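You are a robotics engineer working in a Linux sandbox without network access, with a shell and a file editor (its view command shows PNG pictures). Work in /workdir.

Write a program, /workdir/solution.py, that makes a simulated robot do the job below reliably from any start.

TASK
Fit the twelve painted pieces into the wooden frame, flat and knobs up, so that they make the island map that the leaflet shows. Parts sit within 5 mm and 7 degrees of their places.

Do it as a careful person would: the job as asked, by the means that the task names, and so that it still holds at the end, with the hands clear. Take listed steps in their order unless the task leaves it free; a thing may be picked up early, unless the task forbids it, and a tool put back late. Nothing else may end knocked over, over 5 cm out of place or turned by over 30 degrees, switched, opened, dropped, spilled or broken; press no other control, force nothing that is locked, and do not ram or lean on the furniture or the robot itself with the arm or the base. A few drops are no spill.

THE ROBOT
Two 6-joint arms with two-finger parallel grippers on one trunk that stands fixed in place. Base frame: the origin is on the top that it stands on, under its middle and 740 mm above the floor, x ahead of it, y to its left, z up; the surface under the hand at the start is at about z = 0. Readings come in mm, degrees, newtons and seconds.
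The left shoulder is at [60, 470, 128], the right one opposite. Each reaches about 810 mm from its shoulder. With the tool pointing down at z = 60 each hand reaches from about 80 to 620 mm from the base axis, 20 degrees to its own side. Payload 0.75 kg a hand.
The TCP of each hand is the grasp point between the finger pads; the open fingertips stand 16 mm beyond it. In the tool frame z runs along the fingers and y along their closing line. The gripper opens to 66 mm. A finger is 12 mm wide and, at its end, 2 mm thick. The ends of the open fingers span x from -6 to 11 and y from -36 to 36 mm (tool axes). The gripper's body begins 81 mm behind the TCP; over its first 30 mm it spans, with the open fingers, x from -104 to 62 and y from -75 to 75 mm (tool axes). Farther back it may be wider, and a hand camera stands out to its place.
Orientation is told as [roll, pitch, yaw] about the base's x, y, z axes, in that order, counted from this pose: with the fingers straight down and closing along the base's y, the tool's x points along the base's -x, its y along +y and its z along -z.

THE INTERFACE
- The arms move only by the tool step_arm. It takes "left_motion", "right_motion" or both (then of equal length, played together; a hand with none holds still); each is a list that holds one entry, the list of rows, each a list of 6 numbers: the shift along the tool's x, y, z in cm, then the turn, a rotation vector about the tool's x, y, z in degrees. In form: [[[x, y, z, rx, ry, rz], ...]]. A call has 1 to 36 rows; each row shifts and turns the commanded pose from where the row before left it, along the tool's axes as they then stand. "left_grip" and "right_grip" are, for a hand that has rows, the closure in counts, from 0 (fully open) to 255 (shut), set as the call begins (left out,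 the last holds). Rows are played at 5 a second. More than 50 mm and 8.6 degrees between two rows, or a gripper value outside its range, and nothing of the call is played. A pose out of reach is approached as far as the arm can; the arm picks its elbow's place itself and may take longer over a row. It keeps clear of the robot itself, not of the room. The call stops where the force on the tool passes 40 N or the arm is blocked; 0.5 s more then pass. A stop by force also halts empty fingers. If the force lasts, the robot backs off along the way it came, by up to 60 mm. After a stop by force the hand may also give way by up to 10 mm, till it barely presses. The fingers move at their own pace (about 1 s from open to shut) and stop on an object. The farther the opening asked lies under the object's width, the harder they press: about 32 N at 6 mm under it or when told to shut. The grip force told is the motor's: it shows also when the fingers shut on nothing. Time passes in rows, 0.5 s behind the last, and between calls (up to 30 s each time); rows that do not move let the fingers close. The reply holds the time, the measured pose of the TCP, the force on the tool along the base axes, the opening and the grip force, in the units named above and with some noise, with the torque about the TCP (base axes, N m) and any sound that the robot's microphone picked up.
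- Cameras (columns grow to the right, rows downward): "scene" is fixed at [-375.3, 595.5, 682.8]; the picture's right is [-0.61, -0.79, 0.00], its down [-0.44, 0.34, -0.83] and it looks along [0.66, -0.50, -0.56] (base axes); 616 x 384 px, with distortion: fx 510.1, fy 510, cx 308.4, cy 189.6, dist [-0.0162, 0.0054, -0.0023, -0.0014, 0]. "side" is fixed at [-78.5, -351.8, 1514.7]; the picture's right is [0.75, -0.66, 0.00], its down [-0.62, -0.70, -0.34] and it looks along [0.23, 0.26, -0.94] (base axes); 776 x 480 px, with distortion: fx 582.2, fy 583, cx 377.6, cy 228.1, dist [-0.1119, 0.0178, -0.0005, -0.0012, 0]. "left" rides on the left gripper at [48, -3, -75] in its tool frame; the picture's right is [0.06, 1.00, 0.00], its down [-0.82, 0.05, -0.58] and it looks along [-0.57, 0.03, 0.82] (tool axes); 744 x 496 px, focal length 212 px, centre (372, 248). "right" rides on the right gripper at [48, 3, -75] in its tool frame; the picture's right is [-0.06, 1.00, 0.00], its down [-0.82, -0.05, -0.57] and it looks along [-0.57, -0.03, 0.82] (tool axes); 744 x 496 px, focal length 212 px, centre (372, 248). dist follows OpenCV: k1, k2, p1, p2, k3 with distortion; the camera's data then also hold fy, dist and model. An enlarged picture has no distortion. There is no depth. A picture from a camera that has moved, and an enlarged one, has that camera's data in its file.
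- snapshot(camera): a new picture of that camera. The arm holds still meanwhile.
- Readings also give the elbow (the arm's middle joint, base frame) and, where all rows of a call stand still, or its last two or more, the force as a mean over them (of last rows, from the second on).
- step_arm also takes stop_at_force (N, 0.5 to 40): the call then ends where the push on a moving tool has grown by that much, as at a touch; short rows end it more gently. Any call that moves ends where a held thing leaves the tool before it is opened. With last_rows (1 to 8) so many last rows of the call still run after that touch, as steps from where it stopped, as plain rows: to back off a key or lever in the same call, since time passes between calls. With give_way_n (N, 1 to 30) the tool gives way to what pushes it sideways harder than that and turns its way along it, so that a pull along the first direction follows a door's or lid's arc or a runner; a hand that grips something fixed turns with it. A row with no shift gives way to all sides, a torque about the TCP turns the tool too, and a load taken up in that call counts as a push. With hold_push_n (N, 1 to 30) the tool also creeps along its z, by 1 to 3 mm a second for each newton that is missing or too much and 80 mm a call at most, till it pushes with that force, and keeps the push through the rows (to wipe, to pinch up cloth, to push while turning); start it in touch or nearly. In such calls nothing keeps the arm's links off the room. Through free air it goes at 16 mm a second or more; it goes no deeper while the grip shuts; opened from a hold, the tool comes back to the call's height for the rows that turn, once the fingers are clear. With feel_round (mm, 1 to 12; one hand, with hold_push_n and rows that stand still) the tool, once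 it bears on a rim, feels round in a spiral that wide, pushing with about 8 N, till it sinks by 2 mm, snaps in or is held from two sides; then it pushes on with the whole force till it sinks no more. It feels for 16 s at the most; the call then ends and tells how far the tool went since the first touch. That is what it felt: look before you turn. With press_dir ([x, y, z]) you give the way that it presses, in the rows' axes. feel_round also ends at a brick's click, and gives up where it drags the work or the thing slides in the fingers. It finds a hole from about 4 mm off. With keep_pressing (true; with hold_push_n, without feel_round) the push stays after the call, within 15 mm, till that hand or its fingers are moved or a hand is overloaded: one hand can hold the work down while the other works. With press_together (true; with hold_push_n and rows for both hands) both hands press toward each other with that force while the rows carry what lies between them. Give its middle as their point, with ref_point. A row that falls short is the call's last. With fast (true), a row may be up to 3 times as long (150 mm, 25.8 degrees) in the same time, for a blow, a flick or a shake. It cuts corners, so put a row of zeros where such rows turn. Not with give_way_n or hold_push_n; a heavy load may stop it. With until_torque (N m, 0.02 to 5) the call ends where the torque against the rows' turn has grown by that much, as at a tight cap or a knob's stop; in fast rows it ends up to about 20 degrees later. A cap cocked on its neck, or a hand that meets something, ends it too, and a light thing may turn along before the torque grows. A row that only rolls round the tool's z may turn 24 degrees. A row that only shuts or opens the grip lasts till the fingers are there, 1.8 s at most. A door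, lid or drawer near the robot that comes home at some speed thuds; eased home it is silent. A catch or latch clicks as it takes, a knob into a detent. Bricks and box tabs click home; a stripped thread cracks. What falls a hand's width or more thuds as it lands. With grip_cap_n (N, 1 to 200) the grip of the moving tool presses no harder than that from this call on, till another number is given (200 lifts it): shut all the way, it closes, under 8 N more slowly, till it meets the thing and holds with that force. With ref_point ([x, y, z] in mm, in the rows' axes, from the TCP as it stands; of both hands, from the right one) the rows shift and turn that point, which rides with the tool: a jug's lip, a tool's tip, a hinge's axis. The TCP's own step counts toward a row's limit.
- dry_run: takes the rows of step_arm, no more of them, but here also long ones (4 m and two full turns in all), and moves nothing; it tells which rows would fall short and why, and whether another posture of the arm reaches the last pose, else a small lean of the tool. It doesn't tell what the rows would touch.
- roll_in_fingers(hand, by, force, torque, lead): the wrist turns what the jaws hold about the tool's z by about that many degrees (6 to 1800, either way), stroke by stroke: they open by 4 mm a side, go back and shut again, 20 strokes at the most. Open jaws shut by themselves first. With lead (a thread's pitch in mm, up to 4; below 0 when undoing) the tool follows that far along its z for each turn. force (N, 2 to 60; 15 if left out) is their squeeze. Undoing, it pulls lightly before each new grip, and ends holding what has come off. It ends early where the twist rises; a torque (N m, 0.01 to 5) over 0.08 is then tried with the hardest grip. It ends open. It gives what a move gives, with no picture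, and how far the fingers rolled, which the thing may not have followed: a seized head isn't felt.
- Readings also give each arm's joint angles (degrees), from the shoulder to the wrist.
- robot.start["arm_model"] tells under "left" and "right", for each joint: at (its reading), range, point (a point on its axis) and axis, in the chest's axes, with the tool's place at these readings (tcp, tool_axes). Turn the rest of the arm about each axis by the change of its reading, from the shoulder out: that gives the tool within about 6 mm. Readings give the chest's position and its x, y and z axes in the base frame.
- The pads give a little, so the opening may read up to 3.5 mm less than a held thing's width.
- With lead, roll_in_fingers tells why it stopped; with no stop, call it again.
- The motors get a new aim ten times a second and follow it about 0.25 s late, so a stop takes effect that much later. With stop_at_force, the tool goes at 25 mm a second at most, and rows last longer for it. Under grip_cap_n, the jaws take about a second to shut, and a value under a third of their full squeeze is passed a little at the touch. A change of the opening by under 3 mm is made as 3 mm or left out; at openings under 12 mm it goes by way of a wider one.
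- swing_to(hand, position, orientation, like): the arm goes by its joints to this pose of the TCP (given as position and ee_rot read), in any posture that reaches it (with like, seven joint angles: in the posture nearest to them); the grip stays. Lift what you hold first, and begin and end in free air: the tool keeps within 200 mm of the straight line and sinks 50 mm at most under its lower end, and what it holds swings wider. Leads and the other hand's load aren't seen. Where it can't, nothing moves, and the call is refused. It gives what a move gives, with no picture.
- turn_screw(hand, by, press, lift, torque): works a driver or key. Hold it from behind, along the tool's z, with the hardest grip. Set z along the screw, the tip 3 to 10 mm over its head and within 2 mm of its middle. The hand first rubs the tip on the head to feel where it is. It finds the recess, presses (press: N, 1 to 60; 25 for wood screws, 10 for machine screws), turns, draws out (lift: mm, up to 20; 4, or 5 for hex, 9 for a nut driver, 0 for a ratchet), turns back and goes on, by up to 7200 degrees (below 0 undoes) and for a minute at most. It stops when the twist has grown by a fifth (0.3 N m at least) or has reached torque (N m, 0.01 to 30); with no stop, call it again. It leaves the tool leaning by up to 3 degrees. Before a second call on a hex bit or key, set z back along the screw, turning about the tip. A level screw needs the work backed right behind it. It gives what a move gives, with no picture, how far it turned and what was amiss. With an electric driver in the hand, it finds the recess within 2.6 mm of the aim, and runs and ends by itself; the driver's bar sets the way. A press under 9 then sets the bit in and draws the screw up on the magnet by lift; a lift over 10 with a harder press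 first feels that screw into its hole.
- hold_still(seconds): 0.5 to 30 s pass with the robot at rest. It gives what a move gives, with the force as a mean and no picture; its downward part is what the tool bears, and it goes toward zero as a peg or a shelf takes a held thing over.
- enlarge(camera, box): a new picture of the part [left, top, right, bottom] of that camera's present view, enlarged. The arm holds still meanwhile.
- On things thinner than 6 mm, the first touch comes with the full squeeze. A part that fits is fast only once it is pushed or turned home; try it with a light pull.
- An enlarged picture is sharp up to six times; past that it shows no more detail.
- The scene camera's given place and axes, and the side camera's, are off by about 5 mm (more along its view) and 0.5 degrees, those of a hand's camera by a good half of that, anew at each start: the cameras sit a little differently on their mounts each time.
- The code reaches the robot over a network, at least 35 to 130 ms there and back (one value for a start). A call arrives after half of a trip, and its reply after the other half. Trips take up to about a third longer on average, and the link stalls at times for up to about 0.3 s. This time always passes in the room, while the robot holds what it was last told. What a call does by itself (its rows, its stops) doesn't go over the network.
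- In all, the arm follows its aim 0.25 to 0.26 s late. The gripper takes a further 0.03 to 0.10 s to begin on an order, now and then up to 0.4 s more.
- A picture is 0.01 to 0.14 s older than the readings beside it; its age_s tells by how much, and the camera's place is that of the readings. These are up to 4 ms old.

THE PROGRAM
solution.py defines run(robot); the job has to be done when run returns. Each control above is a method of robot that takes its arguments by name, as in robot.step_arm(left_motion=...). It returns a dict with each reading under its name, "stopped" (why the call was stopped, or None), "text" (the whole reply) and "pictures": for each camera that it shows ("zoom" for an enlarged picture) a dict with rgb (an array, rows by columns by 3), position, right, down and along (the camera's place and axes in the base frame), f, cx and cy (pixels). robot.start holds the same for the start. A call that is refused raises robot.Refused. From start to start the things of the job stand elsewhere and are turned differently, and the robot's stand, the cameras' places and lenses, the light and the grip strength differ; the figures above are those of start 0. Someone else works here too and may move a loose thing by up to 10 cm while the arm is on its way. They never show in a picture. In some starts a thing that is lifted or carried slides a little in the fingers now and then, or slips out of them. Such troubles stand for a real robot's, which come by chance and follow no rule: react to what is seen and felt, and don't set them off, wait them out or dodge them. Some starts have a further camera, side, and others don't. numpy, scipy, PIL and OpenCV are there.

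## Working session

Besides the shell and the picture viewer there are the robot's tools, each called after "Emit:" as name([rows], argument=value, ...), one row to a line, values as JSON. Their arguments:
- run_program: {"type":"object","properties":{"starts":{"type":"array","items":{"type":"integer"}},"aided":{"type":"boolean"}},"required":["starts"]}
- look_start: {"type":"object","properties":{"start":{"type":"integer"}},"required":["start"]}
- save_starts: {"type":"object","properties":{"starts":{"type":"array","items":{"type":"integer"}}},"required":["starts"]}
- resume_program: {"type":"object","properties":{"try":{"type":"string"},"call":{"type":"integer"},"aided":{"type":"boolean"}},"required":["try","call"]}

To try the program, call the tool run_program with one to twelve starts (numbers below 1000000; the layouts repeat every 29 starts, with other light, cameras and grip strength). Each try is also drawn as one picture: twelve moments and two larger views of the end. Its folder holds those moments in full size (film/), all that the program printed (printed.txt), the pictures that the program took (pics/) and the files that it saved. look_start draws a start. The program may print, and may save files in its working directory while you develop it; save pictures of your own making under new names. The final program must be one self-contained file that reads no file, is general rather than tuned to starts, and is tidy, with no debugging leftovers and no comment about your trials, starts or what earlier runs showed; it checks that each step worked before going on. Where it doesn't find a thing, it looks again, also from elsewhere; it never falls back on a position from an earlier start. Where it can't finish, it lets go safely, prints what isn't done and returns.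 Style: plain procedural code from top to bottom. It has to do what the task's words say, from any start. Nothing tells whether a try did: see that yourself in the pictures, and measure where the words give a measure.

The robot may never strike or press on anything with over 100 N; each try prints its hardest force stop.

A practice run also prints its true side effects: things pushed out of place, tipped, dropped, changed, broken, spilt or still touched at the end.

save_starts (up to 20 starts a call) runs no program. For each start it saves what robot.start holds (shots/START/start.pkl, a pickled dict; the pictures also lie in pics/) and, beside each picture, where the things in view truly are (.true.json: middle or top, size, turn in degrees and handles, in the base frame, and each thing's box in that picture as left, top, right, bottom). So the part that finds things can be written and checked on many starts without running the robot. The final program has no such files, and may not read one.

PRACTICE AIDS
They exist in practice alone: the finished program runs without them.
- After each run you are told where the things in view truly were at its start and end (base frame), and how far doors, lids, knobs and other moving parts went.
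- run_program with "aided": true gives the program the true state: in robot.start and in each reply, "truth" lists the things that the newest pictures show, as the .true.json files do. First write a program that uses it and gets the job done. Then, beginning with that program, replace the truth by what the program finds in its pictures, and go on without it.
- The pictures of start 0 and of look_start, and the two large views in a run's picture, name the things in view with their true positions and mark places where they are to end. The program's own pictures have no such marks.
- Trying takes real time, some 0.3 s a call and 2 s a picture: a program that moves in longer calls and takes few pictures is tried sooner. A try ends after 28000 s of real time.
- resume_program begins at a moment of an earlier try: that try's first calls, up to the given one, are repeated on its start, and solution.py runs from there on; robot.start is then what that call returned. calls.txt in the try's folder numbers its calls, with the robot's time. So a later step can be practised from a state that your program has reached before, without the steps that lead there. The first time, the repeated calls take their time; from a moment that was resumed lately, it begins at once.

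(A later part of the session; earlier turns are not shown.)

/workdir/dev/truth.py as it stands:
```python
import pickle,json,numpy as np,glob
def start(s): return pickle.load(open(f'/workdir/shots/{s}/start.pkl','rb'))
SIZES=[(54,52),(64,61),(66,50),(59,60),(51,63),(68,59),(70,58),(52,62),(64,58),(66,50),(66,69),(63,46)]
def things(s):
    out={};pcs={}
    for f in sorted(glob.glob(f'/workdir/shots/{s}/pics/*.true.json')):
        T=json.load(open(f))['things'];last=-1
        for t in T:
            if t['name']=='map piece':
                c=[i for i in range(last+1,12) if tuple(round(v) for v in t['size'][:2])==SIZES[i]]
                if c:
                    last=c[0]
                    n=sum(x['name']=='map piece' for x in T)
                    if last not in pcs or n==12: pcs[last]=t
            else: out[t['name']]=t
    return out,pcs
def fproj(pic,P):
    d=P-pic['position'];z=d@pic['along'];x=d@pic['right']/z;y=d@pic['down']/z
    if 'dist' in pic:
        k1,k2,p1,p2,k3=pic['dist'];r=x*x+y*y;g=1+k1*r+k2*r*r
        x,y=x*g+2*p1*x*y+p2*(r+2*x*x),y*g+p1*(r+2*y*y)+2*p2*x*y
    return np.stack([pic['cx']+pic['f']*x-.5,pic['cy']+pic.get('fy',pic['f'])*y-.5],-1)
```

```bash
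cd /workdir && cat dev/e_job.py && cat dev/tail.py dev/build.py dev/ed.py
```

```text
# ---------------------------------------------------------------- planning

def grasp_pose(yaw, pitch):
    """The tool's pose in the axes of a piece that it holds by the knob."""
    return shift(z=18.5 + 0.1 * abs(pitch)) @ downward(yaw, pitch) @ shift(z=-10)


GRASPS = [(grasp_pose(yaw, pitch), (pitch / 12) ** 2)
          for pitch in (0, 12, -12, 24, -24, 36) for yaw in range(0, 360, 12)]


def lifted(place):
    return levelled(place, max(CARRY_HEIGHT, place[2, 3] + 35))


def home_of(piece):
    return shift(*piece.knob, FLOOR)


def awkwardness(job, arm, place, grasp):
    """The cost of working at a piece's place with this grasp; infinite without room for it."""
    room = np.inf
    for tool in (place @ grasp, lifted(place) @ grasp):
        room = min(room, clearance(job, arm, tool) - MARGIN)
        if room < 3:
            return np.inf
    return 20 / room + (joints_for(arm, tool)[5] / 150) ** 2


def ranked_grasps(job, place, to_fit=None):
    """(cost, arm, grasp) for all ways to hold a piece at this place, the best first. A piece
    that is to be fitted should have the camera on the side of the frame's middle."""
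    found = []
    for arm, (grasp, cost) in product(job.arms, GRASPS):
        cost += awkwardness(job, arm, place, grasp)
        if to_fit is not None:
            cost += norm(to_fit.knob + 60 * grasp[:2, 0]) / 60
            cost += sum(3 for used in to_fit.failed_grasps if used[:3, 0] @ grasp[:3, 0] > 0.8)
        if cost < np.inf:
            found.append((cost, arm, grasp))
    return sorted(found, key=lambda each: each[0])


def tray_gaps(job, piece, places):
    """The room that a piece would have at these poses in the frame, to the rim and all in it."""
    outlines = laid_out(piece.outline, places)
    gaps = [-outside_by(rectangle(FRAME_HALF - RIM_WIDTH), outlines).max(-1)]
    gaps += [separation(outlines, laid_out(other.outline, other.seat))
             for other in job.pieces if other.seat is not None and other is not piece]
    return np.min(gaps, axis=0)


def free_spots(job, piece):
    """Poses on the table and on the frame's bare floor where a piece can be put down."""
    points = grid(np.arange(50, 460, 20), np.arange(-400, 401, 20)).reshape(-1, 2)
    spots = np.array([shift(*point, ground_at(job, (*point, 0))) for point in points])
    spots = spots[(norm(points, axis=1) > 100) & (leaflet_distance(job, spots[:, :3, 3]) > 60)]
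    spots = np.concatenate([spots @ turned("Z", yaw) for yaw in range(0, 360, 30)])
    outlines = laid_out(piece.outline, spots)
    beside_frame = separation(outlines, laid_out(rectangle(FRAME_HALF), job.frame)) > 10
    free = beside_frame | (tray_gaps(job, piece, inv(job.frame) @ spots) > 6)
    for other in job.pieces:
        if other.pose is not None and other is not piece:
            free &= separation(outlines, laid_out(other.outline, other.pose)) > 15
    return spots[free]


def plan(job, piece):
    """(arm, grasp, spot) for a piece's next move: straight into the frame, with no spot, or to
    a spot from where the other hand or another grasp gets it there."""
    fits = ranked_grasps(job, job.frame @ home_of(piece), piece)
    options = [(cost + awkwardness(job, arm, piece.pose, grasp), arm, grasp, None)
               for cost, arm, grasp in fits]
    best = min(options, key=lambda each: each[0], default=(np.inf,))
    if fits and best[0] > fits[0][0] + RELAY_COST:
        options += relays(job, piece, ranked_grasps(job, piece.pose), fits)
        best = min(options, key=lambda each: each[0])
    if best[0] == np.inf:
        raise Trouble(f"neither hand gets {piece.name} to its place")
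    return best[1:]


def relays(job, piece, picks, fits):
    """Some ways to get a piece to its place with a stop on the way, as options for `plan`."""
    spots, found = free_spots(job, piece), []
    for (pick_cost, arm, grasp), (fit_cost, taker, regrasp) in product(picks[:40:3], fits[:40:3]):
        stretch = np.maximum(*(
            norm((spots @ each @ shift(z=-HAND))[:, :3, 3] - hand.shoulder, axis=1)
            for hand, each in ((arm, grasp), (taker, regrasp))))
        near = np.flatnonzero(stretch < REACH - 10)
        for spot in spots[near[np.argsort(stretch[near])][:24:4]]:
            cost = awkwardness(job, arm, spot, grasp) + awkwardness(job, taker, spot, regrasp)
            found.append((pick_cost + fit_cost + cost + RELAY_COST / 2, arm, grasp, spot))
    return found


def entry_of(job, piece):
    """The pose near its place at which a piece drops into the frame most easily, and the room
    that it has there."""
    steps = np.arange(-5, 5.1, 0.2)
    shifts = np.array([shift(x, y) for x, y in product(steps, steps)])
    places = np.concatenate([shifts @ home_of(piece) @ turned("Z", yaw)
                             for yaw in np.arange(-2, 2.1, 0.5)])
    gaps = tray_gaps(job, piece, places)
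    astray = norm(places[:, :2, 3] - piece.knob, axis=1) + 100 * np.abs(places[:, 1, 0])
    best = np.argmax(np.minimum(gaps, 2.5) - 0.05 * astray)
    return places[best], gaps[best]


def packed_place(piece):
    """Close to the pieces fitted before, so that the play in the frame is left for the last."""
    return shift(*PACKING * (MAP_HALF * (-1, 1) - piece.knob)) @ home_of(piece)


# ---------------------------------------------------------------- measuring at the frame

def see_hold(job, arm, pictures):
    """Measure how the piece sits in the fingers, and blank it out of the pictures."""
    piece, tool = arm.piece, tool_pose(arm)
    if not 7 < arm.gap < 17:
        raise Trouble(f"{piece.name} is not in the fingers")
    for swing in (0, 12, -12, 25, -25):
        guess = tool @ shift(z=10) @ turned("Y", swing) @ shift(z=-10) @ arm.hold
        seen = fit_piece(pictures, piece, guess, np.array([3, 3, 3, 4, 4, 6]), 4)
        if seen:
            break
    else:
        raise Trouble(f"{piece.name} sits askew in the fingers")
    arm.hold = inv(tool) @ seen.pose
    corners = np.r_[raised(piece.outline, -1), raised(piece.outline, THICKNESS + 1)]
    for picture in pictures:
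        shadow = project(picture, apply(seen.pose, corners)).astype(np.float32)
        blank_out(picture, cv2.convexHull(shadow)[:, 0])


def see_tray(job, pictures):
    """The frame's pose from its rim and the pieces in it, whose seats are brought up to date."""
    seated = [piece for piece in job.pieces if piece.seat is not None]
    tray, reaches = job.frame, (5, 3, 1.6, 1.0)
    for _ in range(2):
        marks = np.vstack([rim_marks()] + [moved_marks(p.seat, all_marks(p)) for p in seated])
        seen = fit(pictures, marks, tray, np.array([2, 2, 1.5, 0.5, 0.5, 0.5]), reaches)
        if seen.share < 0.4 or seen.count < 100:
            raise Trouble("the frame is not where it was")
        tray, reaches = seen.pose, (1.0, 0.7)
        for piece in seated:
            seen = fit(pictures, all_marks(piece), tray @ piece.seat,
                       np.array([0.4, 0.4, 0, 0, 0, 0.6]), (2.0, 1.2, 0.7))
            if seen.share > 0.5 and seen.count > 40:
                piece.seat = levelled(inv(tray) @ seen.pose, FLOOR)
    job.frame = levelled(tray, 0)
    return tray


def see_work(job, arm):
    """Measure the held piece and the frame; returns the frame's pose as seen from here."""
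    pictures = look(job, arm, tool_pose(arm) @ arm.hold)
    see_hold(job, arm, pictures)
    return see_tray(job, pictures)


def lies_home(piece, seat):
    """Whether a piece with this pose in the frame lies flat at its place."""
    return (tilt(seat) < 2.5 and abs(seat[2, 3] - FLOOR) < 2
            and norm(seat[:2, 3] - piece.knob) < 4.5 and abs(heading(seat)) < 5)


def inspect(job, arm, piece):
    """Check that a piece lies flat at its place; one that does not counts as loose again."""
    guess, piece.seat = piece.seat, None
    piece.last_near = (job.frame @ guess)[:2, 3]
    pictures = look(job, arm, job.frame @ guess)
    tray = see_tray(job, pictures)
    seen = fit_piece(pictures[1:], piece, tray @ guess, np.array([4, 4, 5, 8, 8, 6]), 4)
    if seen and lies_home(piece, inv(tray) @ seen.pose):
        flat = fit(pictures[1:], all_marks(piece), tray @ levelled(inv(tray) @ seen.pose, FLOOR),
                   np.array([2, 2, 0.5, 0.3, 0.3, 2]), (1.5, 1.0, 0.7))
        piece.seat = levelled(inv(tray) @ flat.pose, FLOOR)
    elif seen:
        piece.pose = seen.pose


def review(job):
    """Find the frame anew and inspect every piece in it."""
    turn_to(job, job.arms[0])
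    find_frame(job, job.arms[0])
    for arm in job.arms:
        half = [p for p in job.pieces if p.seat is not None and p.knob[0] * arm.sign < 0]
        if half:
            view = vantage(job, arm, apply(job.frame, (-50 * arm.sign, 0, RIM_TOP)), 200, 0)
            if view is None:
                raise Trouble(f"the {arm.side} hand has no view of the frame")
            turn_to(job, arm)
            travel(job, arm, view, WIDE)
        for piece in half:
            inspect(job, arm, piece)


# ---------------------------------------------------------------- handling pieces

def pick(job, arm, piece, grasp):
    turn_to(job, arm)
    travel(job, arm, lifted(piece.pose) @ grasp, WIDE)
    pictures = look(job, arm, piece.pose)
    seen = fit_loose(pictures[1:], piece, piece.pose)
    piece.pose, piece.last_near = None, piece.pose[:2, 3]
    if not seen:
        raise Trouble(f"{piece.name} is not where it was")
    if piece.paint_marks is None:
        piece.paint_marks = learn_paint_marks(pictures[1], piece, seen.pose)
    goal = seen.pose @ grasp
    move_straight(job, arm, shift(z=12) @ goal, AJAR)
    settle(job, arm, goal, 1.0, above=10)
    if not lined_up(arm, goal, 2.5, 10) or sink(job, arm, goal[2, 3]) > 4:
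        raise Trouble(f"the {arm.side} hand does not get to {piece.name}")
    rest(job, arm, SHUT)
    arm.piece, arm.hold = piece, inv(tool_pose(arm)) @ seen.pose
    move_straight(job, arm, lifted(seen.pose) @ grasp)
    see_hold(job, arm, look(job, arm, tool_pose(arm) @ arm.hold))


def let_go(job, arm):
    """Open the fingers and draw them straight up; returns where the piece was left."""
    tool = tool_pose(arm)
    place, arm.piece = tool @ arm.hold, None
    rest(job, arm, AJAR)
    move_straight(job, arm, shift(z=lifted(place)[2, 3] - place[2, 3]) @ tool)
    rest(job, arm, WIDE)
    return place


def put_down(job, arm, spot):
    piece = arm.piece
    travel(job, arm, lifted(spot) @ inv(arm.hold))
    see_hold(job, arm, look(job, arm, tool_pose(arm) @ arm.hold))
    goal = spot @ inv(arm.hold)
    move_straight(job, arm, shift(z=HOVER + 3) @ goal)
    settle(job, arm, goal, 1.5, above=HOVER)
    sink(job, arm, goal[2, 3] - 0.5)
    piece.pose = levelled(let_go(job, arm), spot[2, 3])


def dip_into_gap(job, arm):
    """Line the held piece up with its gap and lower it half way in; returns the frame's pose,
    or None if the piece caught on an edge."""
    piece = arm.piece
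    for attempt in range(6):
        tray = see_work(job, arm)
        entry, room = entry_of(job, piece)
        slack = np.clip(0.35 * room, 0.25, 0.8)
        goal = tray @ shift(z=ENTRY) @ entry @ inv(arm.hold)
        if attempt and lined_up(arm, goal, 1.4 * slack, HOVER - ENTRY):
            break
        settle(job, arm, goal, slack, above=HOVER - ENTRY)
    sink(job, arm, goal[2, 3] - ENTRY + DIP)
    tray = see_work(job, arm)
    reached = inv(tray) @ tool_pose(arm) @ arm.hold
    highest = apply(reached, raised(piece.outline, 0))[:, 2].max()
    return tray if highest < FLOOR + THICKNESS - 1.5 else None


def fit_in(job, arm):
    """Carry the held piece to the frame and leave it at its place."""
    piece = arm.piece
    travel(job, arm, lifted(job.frame @ home_of(piece)) @ inv(arm.hold))
    tray = see_work(job, arm)
    for _ in range(4):
        move_straight(job, arm, tray @ shift(z=HOVER + 4) @ entry_of(job, piece)[0] @ inv(arm.hold))
        dipped = dip_into_gap(job, arm)
        if dipped is not None:
            break
    else:
        raise Trouble(f"{piece.name} does not go into its gap")
    goal, lead = dipped @ packed_place(piece) @ inv(arm.hold), arm.lead.copy()
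    settle(job, arm, goal, 0.35, above=tool_pose(arm)[2, 3] - goal[2, 3], tries=5)
    arm.lead = lead
    sink(job, arm, goal[2, 3] - 0.5)
    piece.seat = levelled(inv(dipped) @ let_go(job, arm), FLOOR)
    inspect(job, arm, piece)
    if piece.seat is None:
        raise Trouble(f"{piece.name} does not lie flat at its place")


def free_hand(job, arm):
    """After trouble: lift the hand clear, and put down what it still holds."""
    tool, piece = tool_pose(arm), arm.piece
    if piece is not None and arm.gap < 7:
        piece.last_near, arm.piece, piece = tool[:2, 3], None, None
    if tool[2, 3] < CARRY_HEIGHT + 22:
        move_straight(job, arm, shift(z=CARRY_HEIGHT + 30 - tool[2, 3]) @ tool)
    if arm.halted:
        take_command(job, arm)
    if piece is not None:
        spots = free_spots(job, piece)
        for spot in spots[np.argsort(norm(spots[:, :2, 3] - piece.last_near, axis=1))]:
            if awkwardness(job, arm, spot, inv(arm.hold)) < 3:
                return put_down(job, arm, spot)
        raise Trouble(f"no spot to put {piece.name} down")


# ---------------------------------------------------------------- the job

def begin(robot):
    return SimpleNamespace(
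        robot=robot, arms=[make_arm(robot.start, "left", 1), make_arm(robot.start, "right", -1)],
        pieces=[make_piece(index) for index in range(len(SEEDS))],
        frame=None, leaflet=None, wall=np.inf, errors=np.zeros(30), ready=False)


def get_ready(job):
    """Learn what is not known yet: the arms' errors, the frame's place and the leaflet's."""
    for arm in job.arms:
        park(job, arm)
    for arm in job.arms:
        if len(arm.sightings) < 4:
            measure_tint(job, arm)
            calibrate(job, arm)
    find_leaflet(job, job.arms[1])


def move_piece(job, piece):
    """One move of a piece: into the frame, or to a spot on its way there."""
    arm, grasp, spot = plan(job, piece)
    piece.failed_grasps.append(grasp)
    pick(job, arm, piece, grasp)
    if spot is None:
        fit_in(job, arm)
    else:
        put_down(job, arm, spot)
    piece.failed_grasps.pop()


def fit_all(job):
    """Fit the pieces in the leaflet's order, until a last look shows them all in place."""
    while any(piece.seat is None for piece in job.pieces):
        for lost in missing(job)[:1]:
            survey(job, lost.last_near)
        loose = [piece for piece in job.pieces if piece.pose is not None]
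        if not loose:
            raise Trouble("a piece is nowhere to be seen")
        move_piece(job, loose[0])
        if all(piece.seat is not None for piece in job.pieces):
            review(job)


def run(robot):
    job = begin(robot)
    for _ in range(MOST_TROUBLES):
        try:
            for arm in job.arms:
                free_hand(job, arm)
            if job.ready:
                review(job)
            else:
                get_ready(job)
                job.ready = True
            fit_all(job)
            break
        except (Trouble, robot.Refused) as trouble:
            print(f"Trouble: {trouble}.")
    for arm in job.arms:
        park(job, arm)
    undone = [piece.name for piece in job.pieces if piece.seat is None]
    print("Not fitted: " + ", ".join(undone) if undone else "All twelve pieces lie in place.")


# ================= development only
import pickle as _pickle, time as _time, traceback as _tb, functools as _ft
np.set_printoptions(linewidth=200, suppress=True, precision=2)
_CALLS = []; _N = [0]; _T0 = _time.time(); _JOB = [None]; _VERB = []
def log(*a): _VERB.append(f'[{_N[0]} {_time.time()-_T0:.0f}s] ' + ' '.join(str(np.round(x, 2)) if isinstance(x, (float, np.ndarray)) else str(x) for x in a))
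class _Rec:
    def __init__(s, robot): s._r = robot; s.start = robot.start; s.Refused = robot.Refused; _CALLS.append(('start', {}, _strip(robot.start)))
    def __getattr__(s, name):
        def call(**kw):
            _N[0] += 1
            try: r = getattr(s._r, name)(**kw)
            except s.Refused as e: _CALLS.append((name, kw, str(e))); raise
            _CALLS.append((name, kw, _strip(r)))
            if 'reach' in r.get('text', '') or 'short' in r.get('text', '') or 'clear' in r.get('text', '') or 'sound' in r.get('text', '').lower(): log('TEXT', [l for l in r['text'].split('\n') if not l.startswith(('left_', 'right_', 'time', 'chest'))])
            return r
        return call
def _strip(r):
    r = dict(r); r['pictures'] = {k: {a: b for a, b in p.items() if a != 'rgb'} for k, p in r.get('pictures', {}).items()}; return r
def _wrap(name, after=None, before=None):
    f = globals()[name]
    def g(*a, **k):
        n = _N[0]
        if before: before(*a, **k)
        try: r = f(*a, **k)
        except Trouble as e: log(name, 'TROUBLE', e); raise
        if after: after(r, _N[0] - n, *a, **k)
        return r
    globals()[name] = g
def pp(T): return None if T is None else np.r_[T[:3, 3], heading(T), tilt(T)].round(2)
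def ps(s): return None if s is None else (pp(s.pose), int(s.count), round(float(s.share), 2))
_wrap('begin', lambda r, n, *a: _JOB.__setitem__(0, r))
_wrap('match_frame', lambda r, n, *a: log('match_frame', r[0], pp(r[1])))
_wrap('sight_frame', lambda r, n, *a: log('sight_frame', ps(r), r and np.sqrt(np.diag(r.covariance))))
_wrap('calibrate', lambda r, n, job, arm: log('calibrated', arm.side, job.errors.reshape(2, -1), pp(job.frame), arm.tint, '\n', np.array([untwist(inv(tool_pose(arm, j) @ arm.mount @ inv(c)) @ job.frame) for j, c, w in arm.sightings])))
_wrap('find_leaflet', lambda r, n, job, arm: log('leaflet', pp(job.leaflet @ shift(y=96.5))))
_wrap('candidates', lambda r, n, *a: log('cands', [(round(s, 2), p.index, pp(g)[[0, 1, 3]].round().tolist()) for s, p, g in r[:8]]))
_wrap('fit_loose', lambda r, n, pics, piece, g: log('fit_loose', piece.index, ps(r)))
_wrap('settle', lambda r, n, job, arm, goal, slack, above, **k: log('settle', lined_up(arm, goal, slack, above), n, slack, miss_after_sink(arm, goal), tool_pose(arm)[2, 3] - goal[2, 3] - above))
_wrap('sink', lambda r, n, job, arm, z, *a: log('sink', n, r, _CALLS[-1][2].get(arm.side + '_force')))
def _gr(g): return round(float(np.degrees(np.arctan2(-g[1, 0], -g[0, 0])))), round(float(np.degrees(np.arcsin(g[2, 0]))))
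_wrap('plan', lambda r, n, job, piece: log('=== plan', piece.index, r[0].side, _gr(r[1]), pp(r[2])))
_wrap('fit_piece', lambda r, n, pics, piece, *a: log('  fit_piece', piece.index, ps(r)))
_wrap('survey', lambda r, n, job, *a: report(job))
_wrap('see_hold', lambda r, n, job, arm, pics: log('hold', arm.gap, untwist(arm.hold @ _G[0])))
_G = [None]
_wrap('pick', before=lambda job, arm, piece, grasp: _G.__setitem__(0, grasp))
_wrap('see_tray', lambda r, n, job, pics: log('tray', pp(r)))
def _off(piece, T): return np.r_[T[:2, 3] - piece.knob, T[2, 3] - FLOOR, heading(T), tilt(T)]
_wrap('see_work', lambda r, n, job, arm: log('piece in tray', _off(arm.piece, inv(r) @ tool_pose(arm) @ arm.hold)))
_wrap('entry_of', lambda r, n, job, piece: log('entry', _off(piece, r[0]), r[1]))
_wrap('dip_into_gap', lambda r, n, job, arm: log('dipped' if r is not None else 'CAUGHT', n))
_wrap('lies_home', lambda r, n, piece, seat: log('lies_home', piece.index, r, _off(piece, seat), 'packed', _off(piece, packed_place(piece))[:2]))
_wrap('inspect', lambda r, n, job, arm, piece: log('seats', [(p.index, _off(p, p.seat)[[0, 1, 3]].round(1).tolist()) for p in job.pieces if p.seat is not None]))
_wrap('learn_paint_marks', lambda r, n, pic, piece, b: log('paint marks', len(r), len(piece.edge_marks)))
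def report(job):
    for p in job.pieces:
        if p.pose is not None: log(p.index, apply(p.pose, [*(p.outline.max(0) + p.outline.min(0)) / 2, 0]), heading(p.pose))
#EXTRA
_run = run
def run(robot):
    try: _run(_Rec(robot))
    except Exception: log(_tb.format_exc()); print(_tb.format_exc()[-600:])
    finally:
        log('end', 'sim time', [c[2].get('time') for c in _CALLS if isinstance(c[2], dict) and 'time' in c[2]][-1])
        if type(robot).__name__ != 'Replay':
            _pickle.dump(_CALLS, open('calls.pkl', 'wb')); open('verbose.txt', 'w').write('\n'.join(_VERB) + '\n')
import sys,os
os.chdir('/workdir')
s=''.join(open(f'dev/{n}.py').read() for n in('a_head','b_arm','c_see','d_find','e_job')).replace('@MAP@',open('dev/paint2.txt').read())
open('dev/clean.py','w').write(s)
if 'final' not in sys.argv:
    t=open('dev/tail.py').read().replace('#EXTRA',''.join(open(f'dev/{a}').read() for a in ['extra.py']+sys.argv[1:] if os.path.exists(f'dev/{a}')))
    s+=t
open('solution.py','w').write(s)
def sub(name, *pairs):
    p=f'/workdir/dev/{name}.py'; s=open(p).read()
    for old,new in zip(pairs[::2],pairs[1::2]):
        if isinstance(old,tuple):
            i=s.index(old[0]); j=s.index(old[1],i) if old[1] else len(s); s=s[:i]+new+s[j:]
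        else:
            assert s.count(old)==1,(name,s.count(old),old); s=s.replace(old,new)
    open(p,'w').write(s)
```

```bash
cd /workdir && cat /tmp/i1.py; echo ------; cat /tmp/t1.py; echo -----; cat dev/replay.py; echo -----; cat dev/loose.py; echo ----; cat dev/stats.py; ls /tmp/*.pkl; ls runs; ls runs/015_start1
```

```text
import sys,warnings;sys.path.insert(0,'/workdir/dev');warnings.simplefilter('ignore')
from ovl import *
import truth
m=load('/workdir/dev/clean.py');globals().update({k:v for k,v in vars(m).items() if not k.startswith('_') and k not in('run',)})
np.set_printoptions(linewidth=200,suppress=True,precision=2)
K='centre';P=[make_piece(i) for i in range(12)]
def pic_of(p):
    q=SimpleNamespace(**p);q.rgb=(q.raw/q.tint).astype(np.float32);q.rgb[q.mask]=np.nan;return q
def paint_error(picture,piece,body):
    points=centred_grid(48,48)
    red,green,blue=np.moveaxis(np.log(sample(picture,apply(body,raised(points,THICKNESS)))+0.04),-1,0)
    expected=paint_at(points+piece.knob)
    errors=np.hypot(red-green-expected[...,0],blue-green-expected[...,1])
    usable=np.isfinite(errors)&(outside_by(piece.outline,points)<-2)&(norm(points,axis=-1)>9)
    letters=letters_at(points+piece.knob)
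    out={l:round(float(np.percentile(errors[usable&(letters==l)],35)),2) for l in PAINT if (usable&(letters==l)).sum()>=8}
    return max(out.values(),default=9),max(out,key=out.get,default='')
if __name__=='__main__':
  for s in map(int,sys.argv[1:]):
    _,pcs=truth.things(s)
    for r in pickle.load(open(f'/tmp/loose_015_start{s}.pkl','rb')):
        pic=pic_of(r['pic']);g=r['guess']
        true=min(pcs,key=lambda i:norm(np.array(pcs[i][K][:2])-g[:2,3]))
        if norm(np.array(pcs[true][K][:2])-g[:2,3])>30: true=None
        points=centred_grid(75,75)+g[:2,3];layers=colour_layers(pic,shift(z=THICKNESS),points);out=[]
        M=sorted([(*best_match(layers,points,p.patterns),p) for p in P],key=lambda e:-e[0])
        for sc,place,p in M[:3]:
            f=fit_piece([pic],p,place,np.array([8,8,1.5,.5,.5,10]),6)
            out.append(f"{p.index}{'*' if p.index==true else ''} {sc:.2f}"+(f" sh {f.share:.2f} z {f.pose[2,3]:.1f} {paint_error(pic,p,f.pose)}" if f else f" - {paint_error(pic,p,place)}"))
        print(s,r['n'],true,f'd {norm(pic.camera[:3,3]-g[:3,3]):.0f}',' | '.join(out))
------
import sys,copy;sys.path.insert(0,'/workdir/dev')
from ovl import *
m=load();globals().update({k:v for k,v in vars(m).items() if not k.startswith('_') and k not in('run',)})
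P=[make_piece(i) for i in range(12)];ims=[]
def pics_of(r):
    out=[]
    for p in r['pics']:
        q=SimpleNamespace(**p);q.rgb=(q.raw/q.tint).astype(np.float32);q.rgb[q.mask]=np.nan;out.append(q)
    return out
for f,n in (('015_start2',506),('015_start5',255),('015_start5',296)):
    r=[r for r in pickle.load(open(f'/tmp/tray_{f}.pkl','rb')) if r['n']==n][0]
    for p,pm in zip(P,r['paint']): p.paint_marks=pm
    marks=np.vstack([rim_marks()]+[moved_marks(s,all_marks(p)) for p,s in zip(P,r['seats']) if s is not None])
    for pic in pics_of(r): ims.append(overlay(m,pic,marks,r['tray']))
save('a.png',tile(ims,2))
-----
import sys,pickle,glob,cv2,numpy as np,importlib.util,os,re
class Refused(Exception): pass
class End(BaseException): pass
class Replay:
    Refused=Refused
    def __init__(s,d,stop=None):
        s.d=d;s.calls=pickle.load(open(d+'/calls.pkl','rb'));s.n=0;s.stop=stop or len(s.calls)-1
        files=sorted(glob.glob(d+'/pics/*.png'),key=lambda f:int(os.path.basename(f).split('_')[0]))
        groups={}
        for f in files: groups.setdefault(int(os.path.basename(f).split('_')[0]),{})[os.path.basename(f)[:-4].split('_',1)[1]]=f
        order=[n for n,c in enumerate(s.calls) if isinstance(c[2],dict) and c[2]['pictures']]
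        s.files=dict(zip(order,[groups[k] for k in sorted(groups)]));s.start=s.load(0)
    def load(s,n):
        r=dict(s.calls[n][2]);r['pictures']={k:dict(p,rgb=cv2.imread(s.files[n][k])[...,::-1].copy()) for k,p in r['pictures'].items()};return r
    def __getattr__(s,name):
        def call(**kw):
            s.n+=1
            if s.n>s.stop or s.calls[s.n][0]!=name: raise End(f'{s.n} {name}')
            if isinstance(s.calls[s.n][2],str): raise Refused(s.calls[s.n][2])
            return s.load(s.n)
        return call
def load(path='/workdir/solution.py'):
    sp=importlib.util.spec_from_file_location('sol',path);m=importlib.util.module_from_spec(sp);sp.loader.exec_module(m);return m
def replay(d,stop=None,m=None):
    m=m or load()
    try: m.run(Replay(d,stop))
    except End as e: print('replay ended',e)
    return m
if __name__=='__main__':
    m=replay(sys.argv[1],int(sys.argv[2]) if len(sys.argv)>2 else None);print('\n'.join(m._VERB))
-----
import sys,copy;sys.path.insert(0,'/workdir/dev')
from ovl import *
for run in sys.argv[1:]:
    m=load(run+'/solution.py');rec=[]
    def after(r,n,pics,piece,g):
        p=pics[-1];rec.append(dict(n=m._N[0],pic=dict(vars(p),rgb=None,mask=np.isnan(p.rgb[...,0]),tint=np.nanmedian(p.raw/p.rgb,axis=(0,1))),index=piece.index,guess=g,result=r and r.pose,frame=m._JOB[0].frame))
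    m._wrap('fit_loose',after)
    replay(run,int(os.environ.get('STOP',330)),m)
    pickle.dump(rec,open('/tmp/loose_'+os.path.basename(run)+'.pkl','wb'));print(len(rec))
----
import sys,re,glob
def nums(s): return [float(x) for x in re.findall(r'-?\d+\.?\d*',s)]
for d in sys.argv[1:]:
    L=open(d+'/verbose.txt').read().split('\n');out=[];room=None;cur='';fresh=False
    for l in L:
        t=l.split('] ',1)[-1]
        if t.startswith('=== plan'):
            if cur: out.append(cur)
            w=t.split();cur=f"{w[2]}{w[3][0].upper()}{'' if t.endswith('None') else '>'}";fresh=True
        elif t.startswith('entry'): room=nums(t)[-1]
        elif t.startswith('dipped'): cur+=f' {room:.1f}/{t.split()[1]}'
        elif t.startswith('CAUGHT'): cur+=f' {room:.1f}X'
        elif t.startswith('lies_home') and fresh:
            v=nums(t);fresh=False;cur+=f" ({v[1]-v[6]:+.1f},{v[2]-v[7]:+.1f})"+('' if 'True' in t else f' NOTFLAT z{v[3]} t{v[5]}')
        elif 'TROUBLE' in t and t.split()[0] in('pick','fit_in','put_down','review'): cur+=' !'+t.split('TROUBLE')[1]
    print(d,' | '.join(out+[cur]),L[-2])
/tmp/J.pkl
/tmp/S.pkl
/tmp/loose_015_start1.pkl
/tmp/loose_015_start2.pkl
/tmp/loose_015_start3.pkl
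/tmp/loose_015_start4.pkl
/tmp/loose_015_start5.pkl
/tmp/loose_015_start6.pkl
/tmp/lp.pkl
/tmp/tray_015_start2.pkl
/tmp/tray_015_start5.pkl
003_start26
004_start0
005_start0
006_start0
007_start0
008_start1
009_start3
009_start9
010_start0
011_start0
012_start0
013_start0
014_start0
015_start1
015_start2
015_start3
015_start4
015_start5
015_start6
016_start0
017_start0
018_start0
calls.pkl
calls.txt
film
film.png
pics
printed.txt
solution.py
verbose.txt
```

```bash
cd /workdir && cat dev/ovl.py && grep -n -E "^\[(4[0-6][0-9]) " runs/014_start0/verbose.txt | grep -E "hold|fit_piece|paint|plan" | cut -c1-200
```

```text
import sys;sys.path.insert(0,'/workdir/dev')
from replay import *
from show import *
def overlay(m,picture,marks,body,scale=1,crop=None,im=None):
    if im is None:
        im=(picture.raw/np.percentile(picture.raw,99.5)*255).clip(0,255).astype(np.uint8)
        im[np.isnan(picture.rgb[...,0])]//=2
        im=cv2.resize(im,None,fx=scale,fy=scale,interpolation=cv2.INTER_CUBIC)
    off,seen,found,pix=m.edge_offsets(picture,marks,body,0.7)
    P=(m.project(picture,m.apply(body,marks[:,:3]))+.5)*scale-.5
    for p,o,s,f in zip(P,off,seen,found):
        if not s: continue
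        c=(255,0,255) if not f else (255,255,255) if abs(o)<.15 else (255,255,0) if abs(o)<.4 else (255,0,0) if o>0 else (0,0,255)
        cv2.circle(im,(int(p[0]*8),int(p[1]*8)),10,c,-1,cv2.LINE_AA,3)
    return im
def collect(run,stop=None):
    import copy
    m=load();rec=[]
    m._wrap('fit_piece',lambda r,n,pics,piece,g,*a:rec.append((m._N[0],copy.deepcopy(pics[-1]),m.all_marks(piece),r.pose if r else g,piece.index,r and r.share)))
    replay(run,stop,m);return m,rec
if __name__=='__main__':
    want=[int(a) for a in sys.argv[2:]]
    m,rec=collect(sys.argv[1],max(want)+1);ims={}
    for n,pic,marks,body,i,share in rec:
        if n in want:
            ims[n]=overlay(m,pic,marks,body);cv2.putText(ims[n],f'{n} p{i} {share}',(5,20),0,.6,(255,255,255),2)
    save('a.png',tile(list(ims.values()),2))
281:[406 177s]   fit_piece 4 (array([307.52,  27.06,  15.93, -89.41,   0.29]), 400, 0.98)
284:[406 177s] === plan 5 left (168, 0) None
285:[411 180s]   fit_piece 5 (array([194.27, 338.51,   0.77,  96.76,   0.05]), 161, 0.93)
287:[411 180s] paint marks 329 173
290:[421 183s]   fit_piece 5 (array([196.38, 337.35,  63.56,  96.67,   1.58]), 366, 0.98)
291:[421 183s] hold 10.8 [-0.69  0.03 -0.14 -0.19 -0.5  -0.29]
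292:[425 187s]   fit_piece 5 (array([296.1 , -30.93,  55.38, -89.44,   0.32]), 355, 0.95)
293:[425 187s] hold 10.8 [-0.78  0.02 -0.17 -0.21 -0.43 -0.23]
297:[429 189s]   fit_piece 5 (array([297.61, -29.41,  25.63, -89.83,   0.6 ]), 352, 0.94)
298:[429 189s] hold 10.8 [-0.85 -0.03 -0.1  -0.37 -0.28 -0.27]
303:[437 192s]   fit_piece 5 (array([298.8 , -30.66,  30.14, -89.64,   4.23]), 307, 0.84)
304:[437 192s] hold 10.8 [-0.06  1.15 -2.08  3.28 -1.68 -0.01]
309:[446 195s]   fit_piece 5 (array([298.14, -32.58,  33.57, -89.59,   4.14]), 263, 0.73)
310:[446 195s] hold 10.8 [ 0.92  2.15 -4.66  6.38 -3.26  0.14]
315:[453 198s]   fit_piece 5 (array([299.55, -31.2 ,  33.5 , -90.18,   3.76]), 254, 0.72)
316:[453 198s] hold 10.8 [ 1.9   3.14 -6.6   9.13 -5.39  0.37]
321:[458 200s]   fit_piece 5 (array([295.74, -32.55,  24.51, -89.48,   9.18]), 360, 0.98)
322:[458 200s] hold 10.8 [ 0.4  -0.11 -0.9  -0.42 -4.21  0.03]
327:[464 203s]   fit_piece 5 (array([298.9 , -32.7 ,  31.48, -89.25,   2.59]), 350, 0.95)
328:[464 203s] hold 10.8 [-0.04 -0.01 -0.7  -0.15 -2.89  0.05]
```

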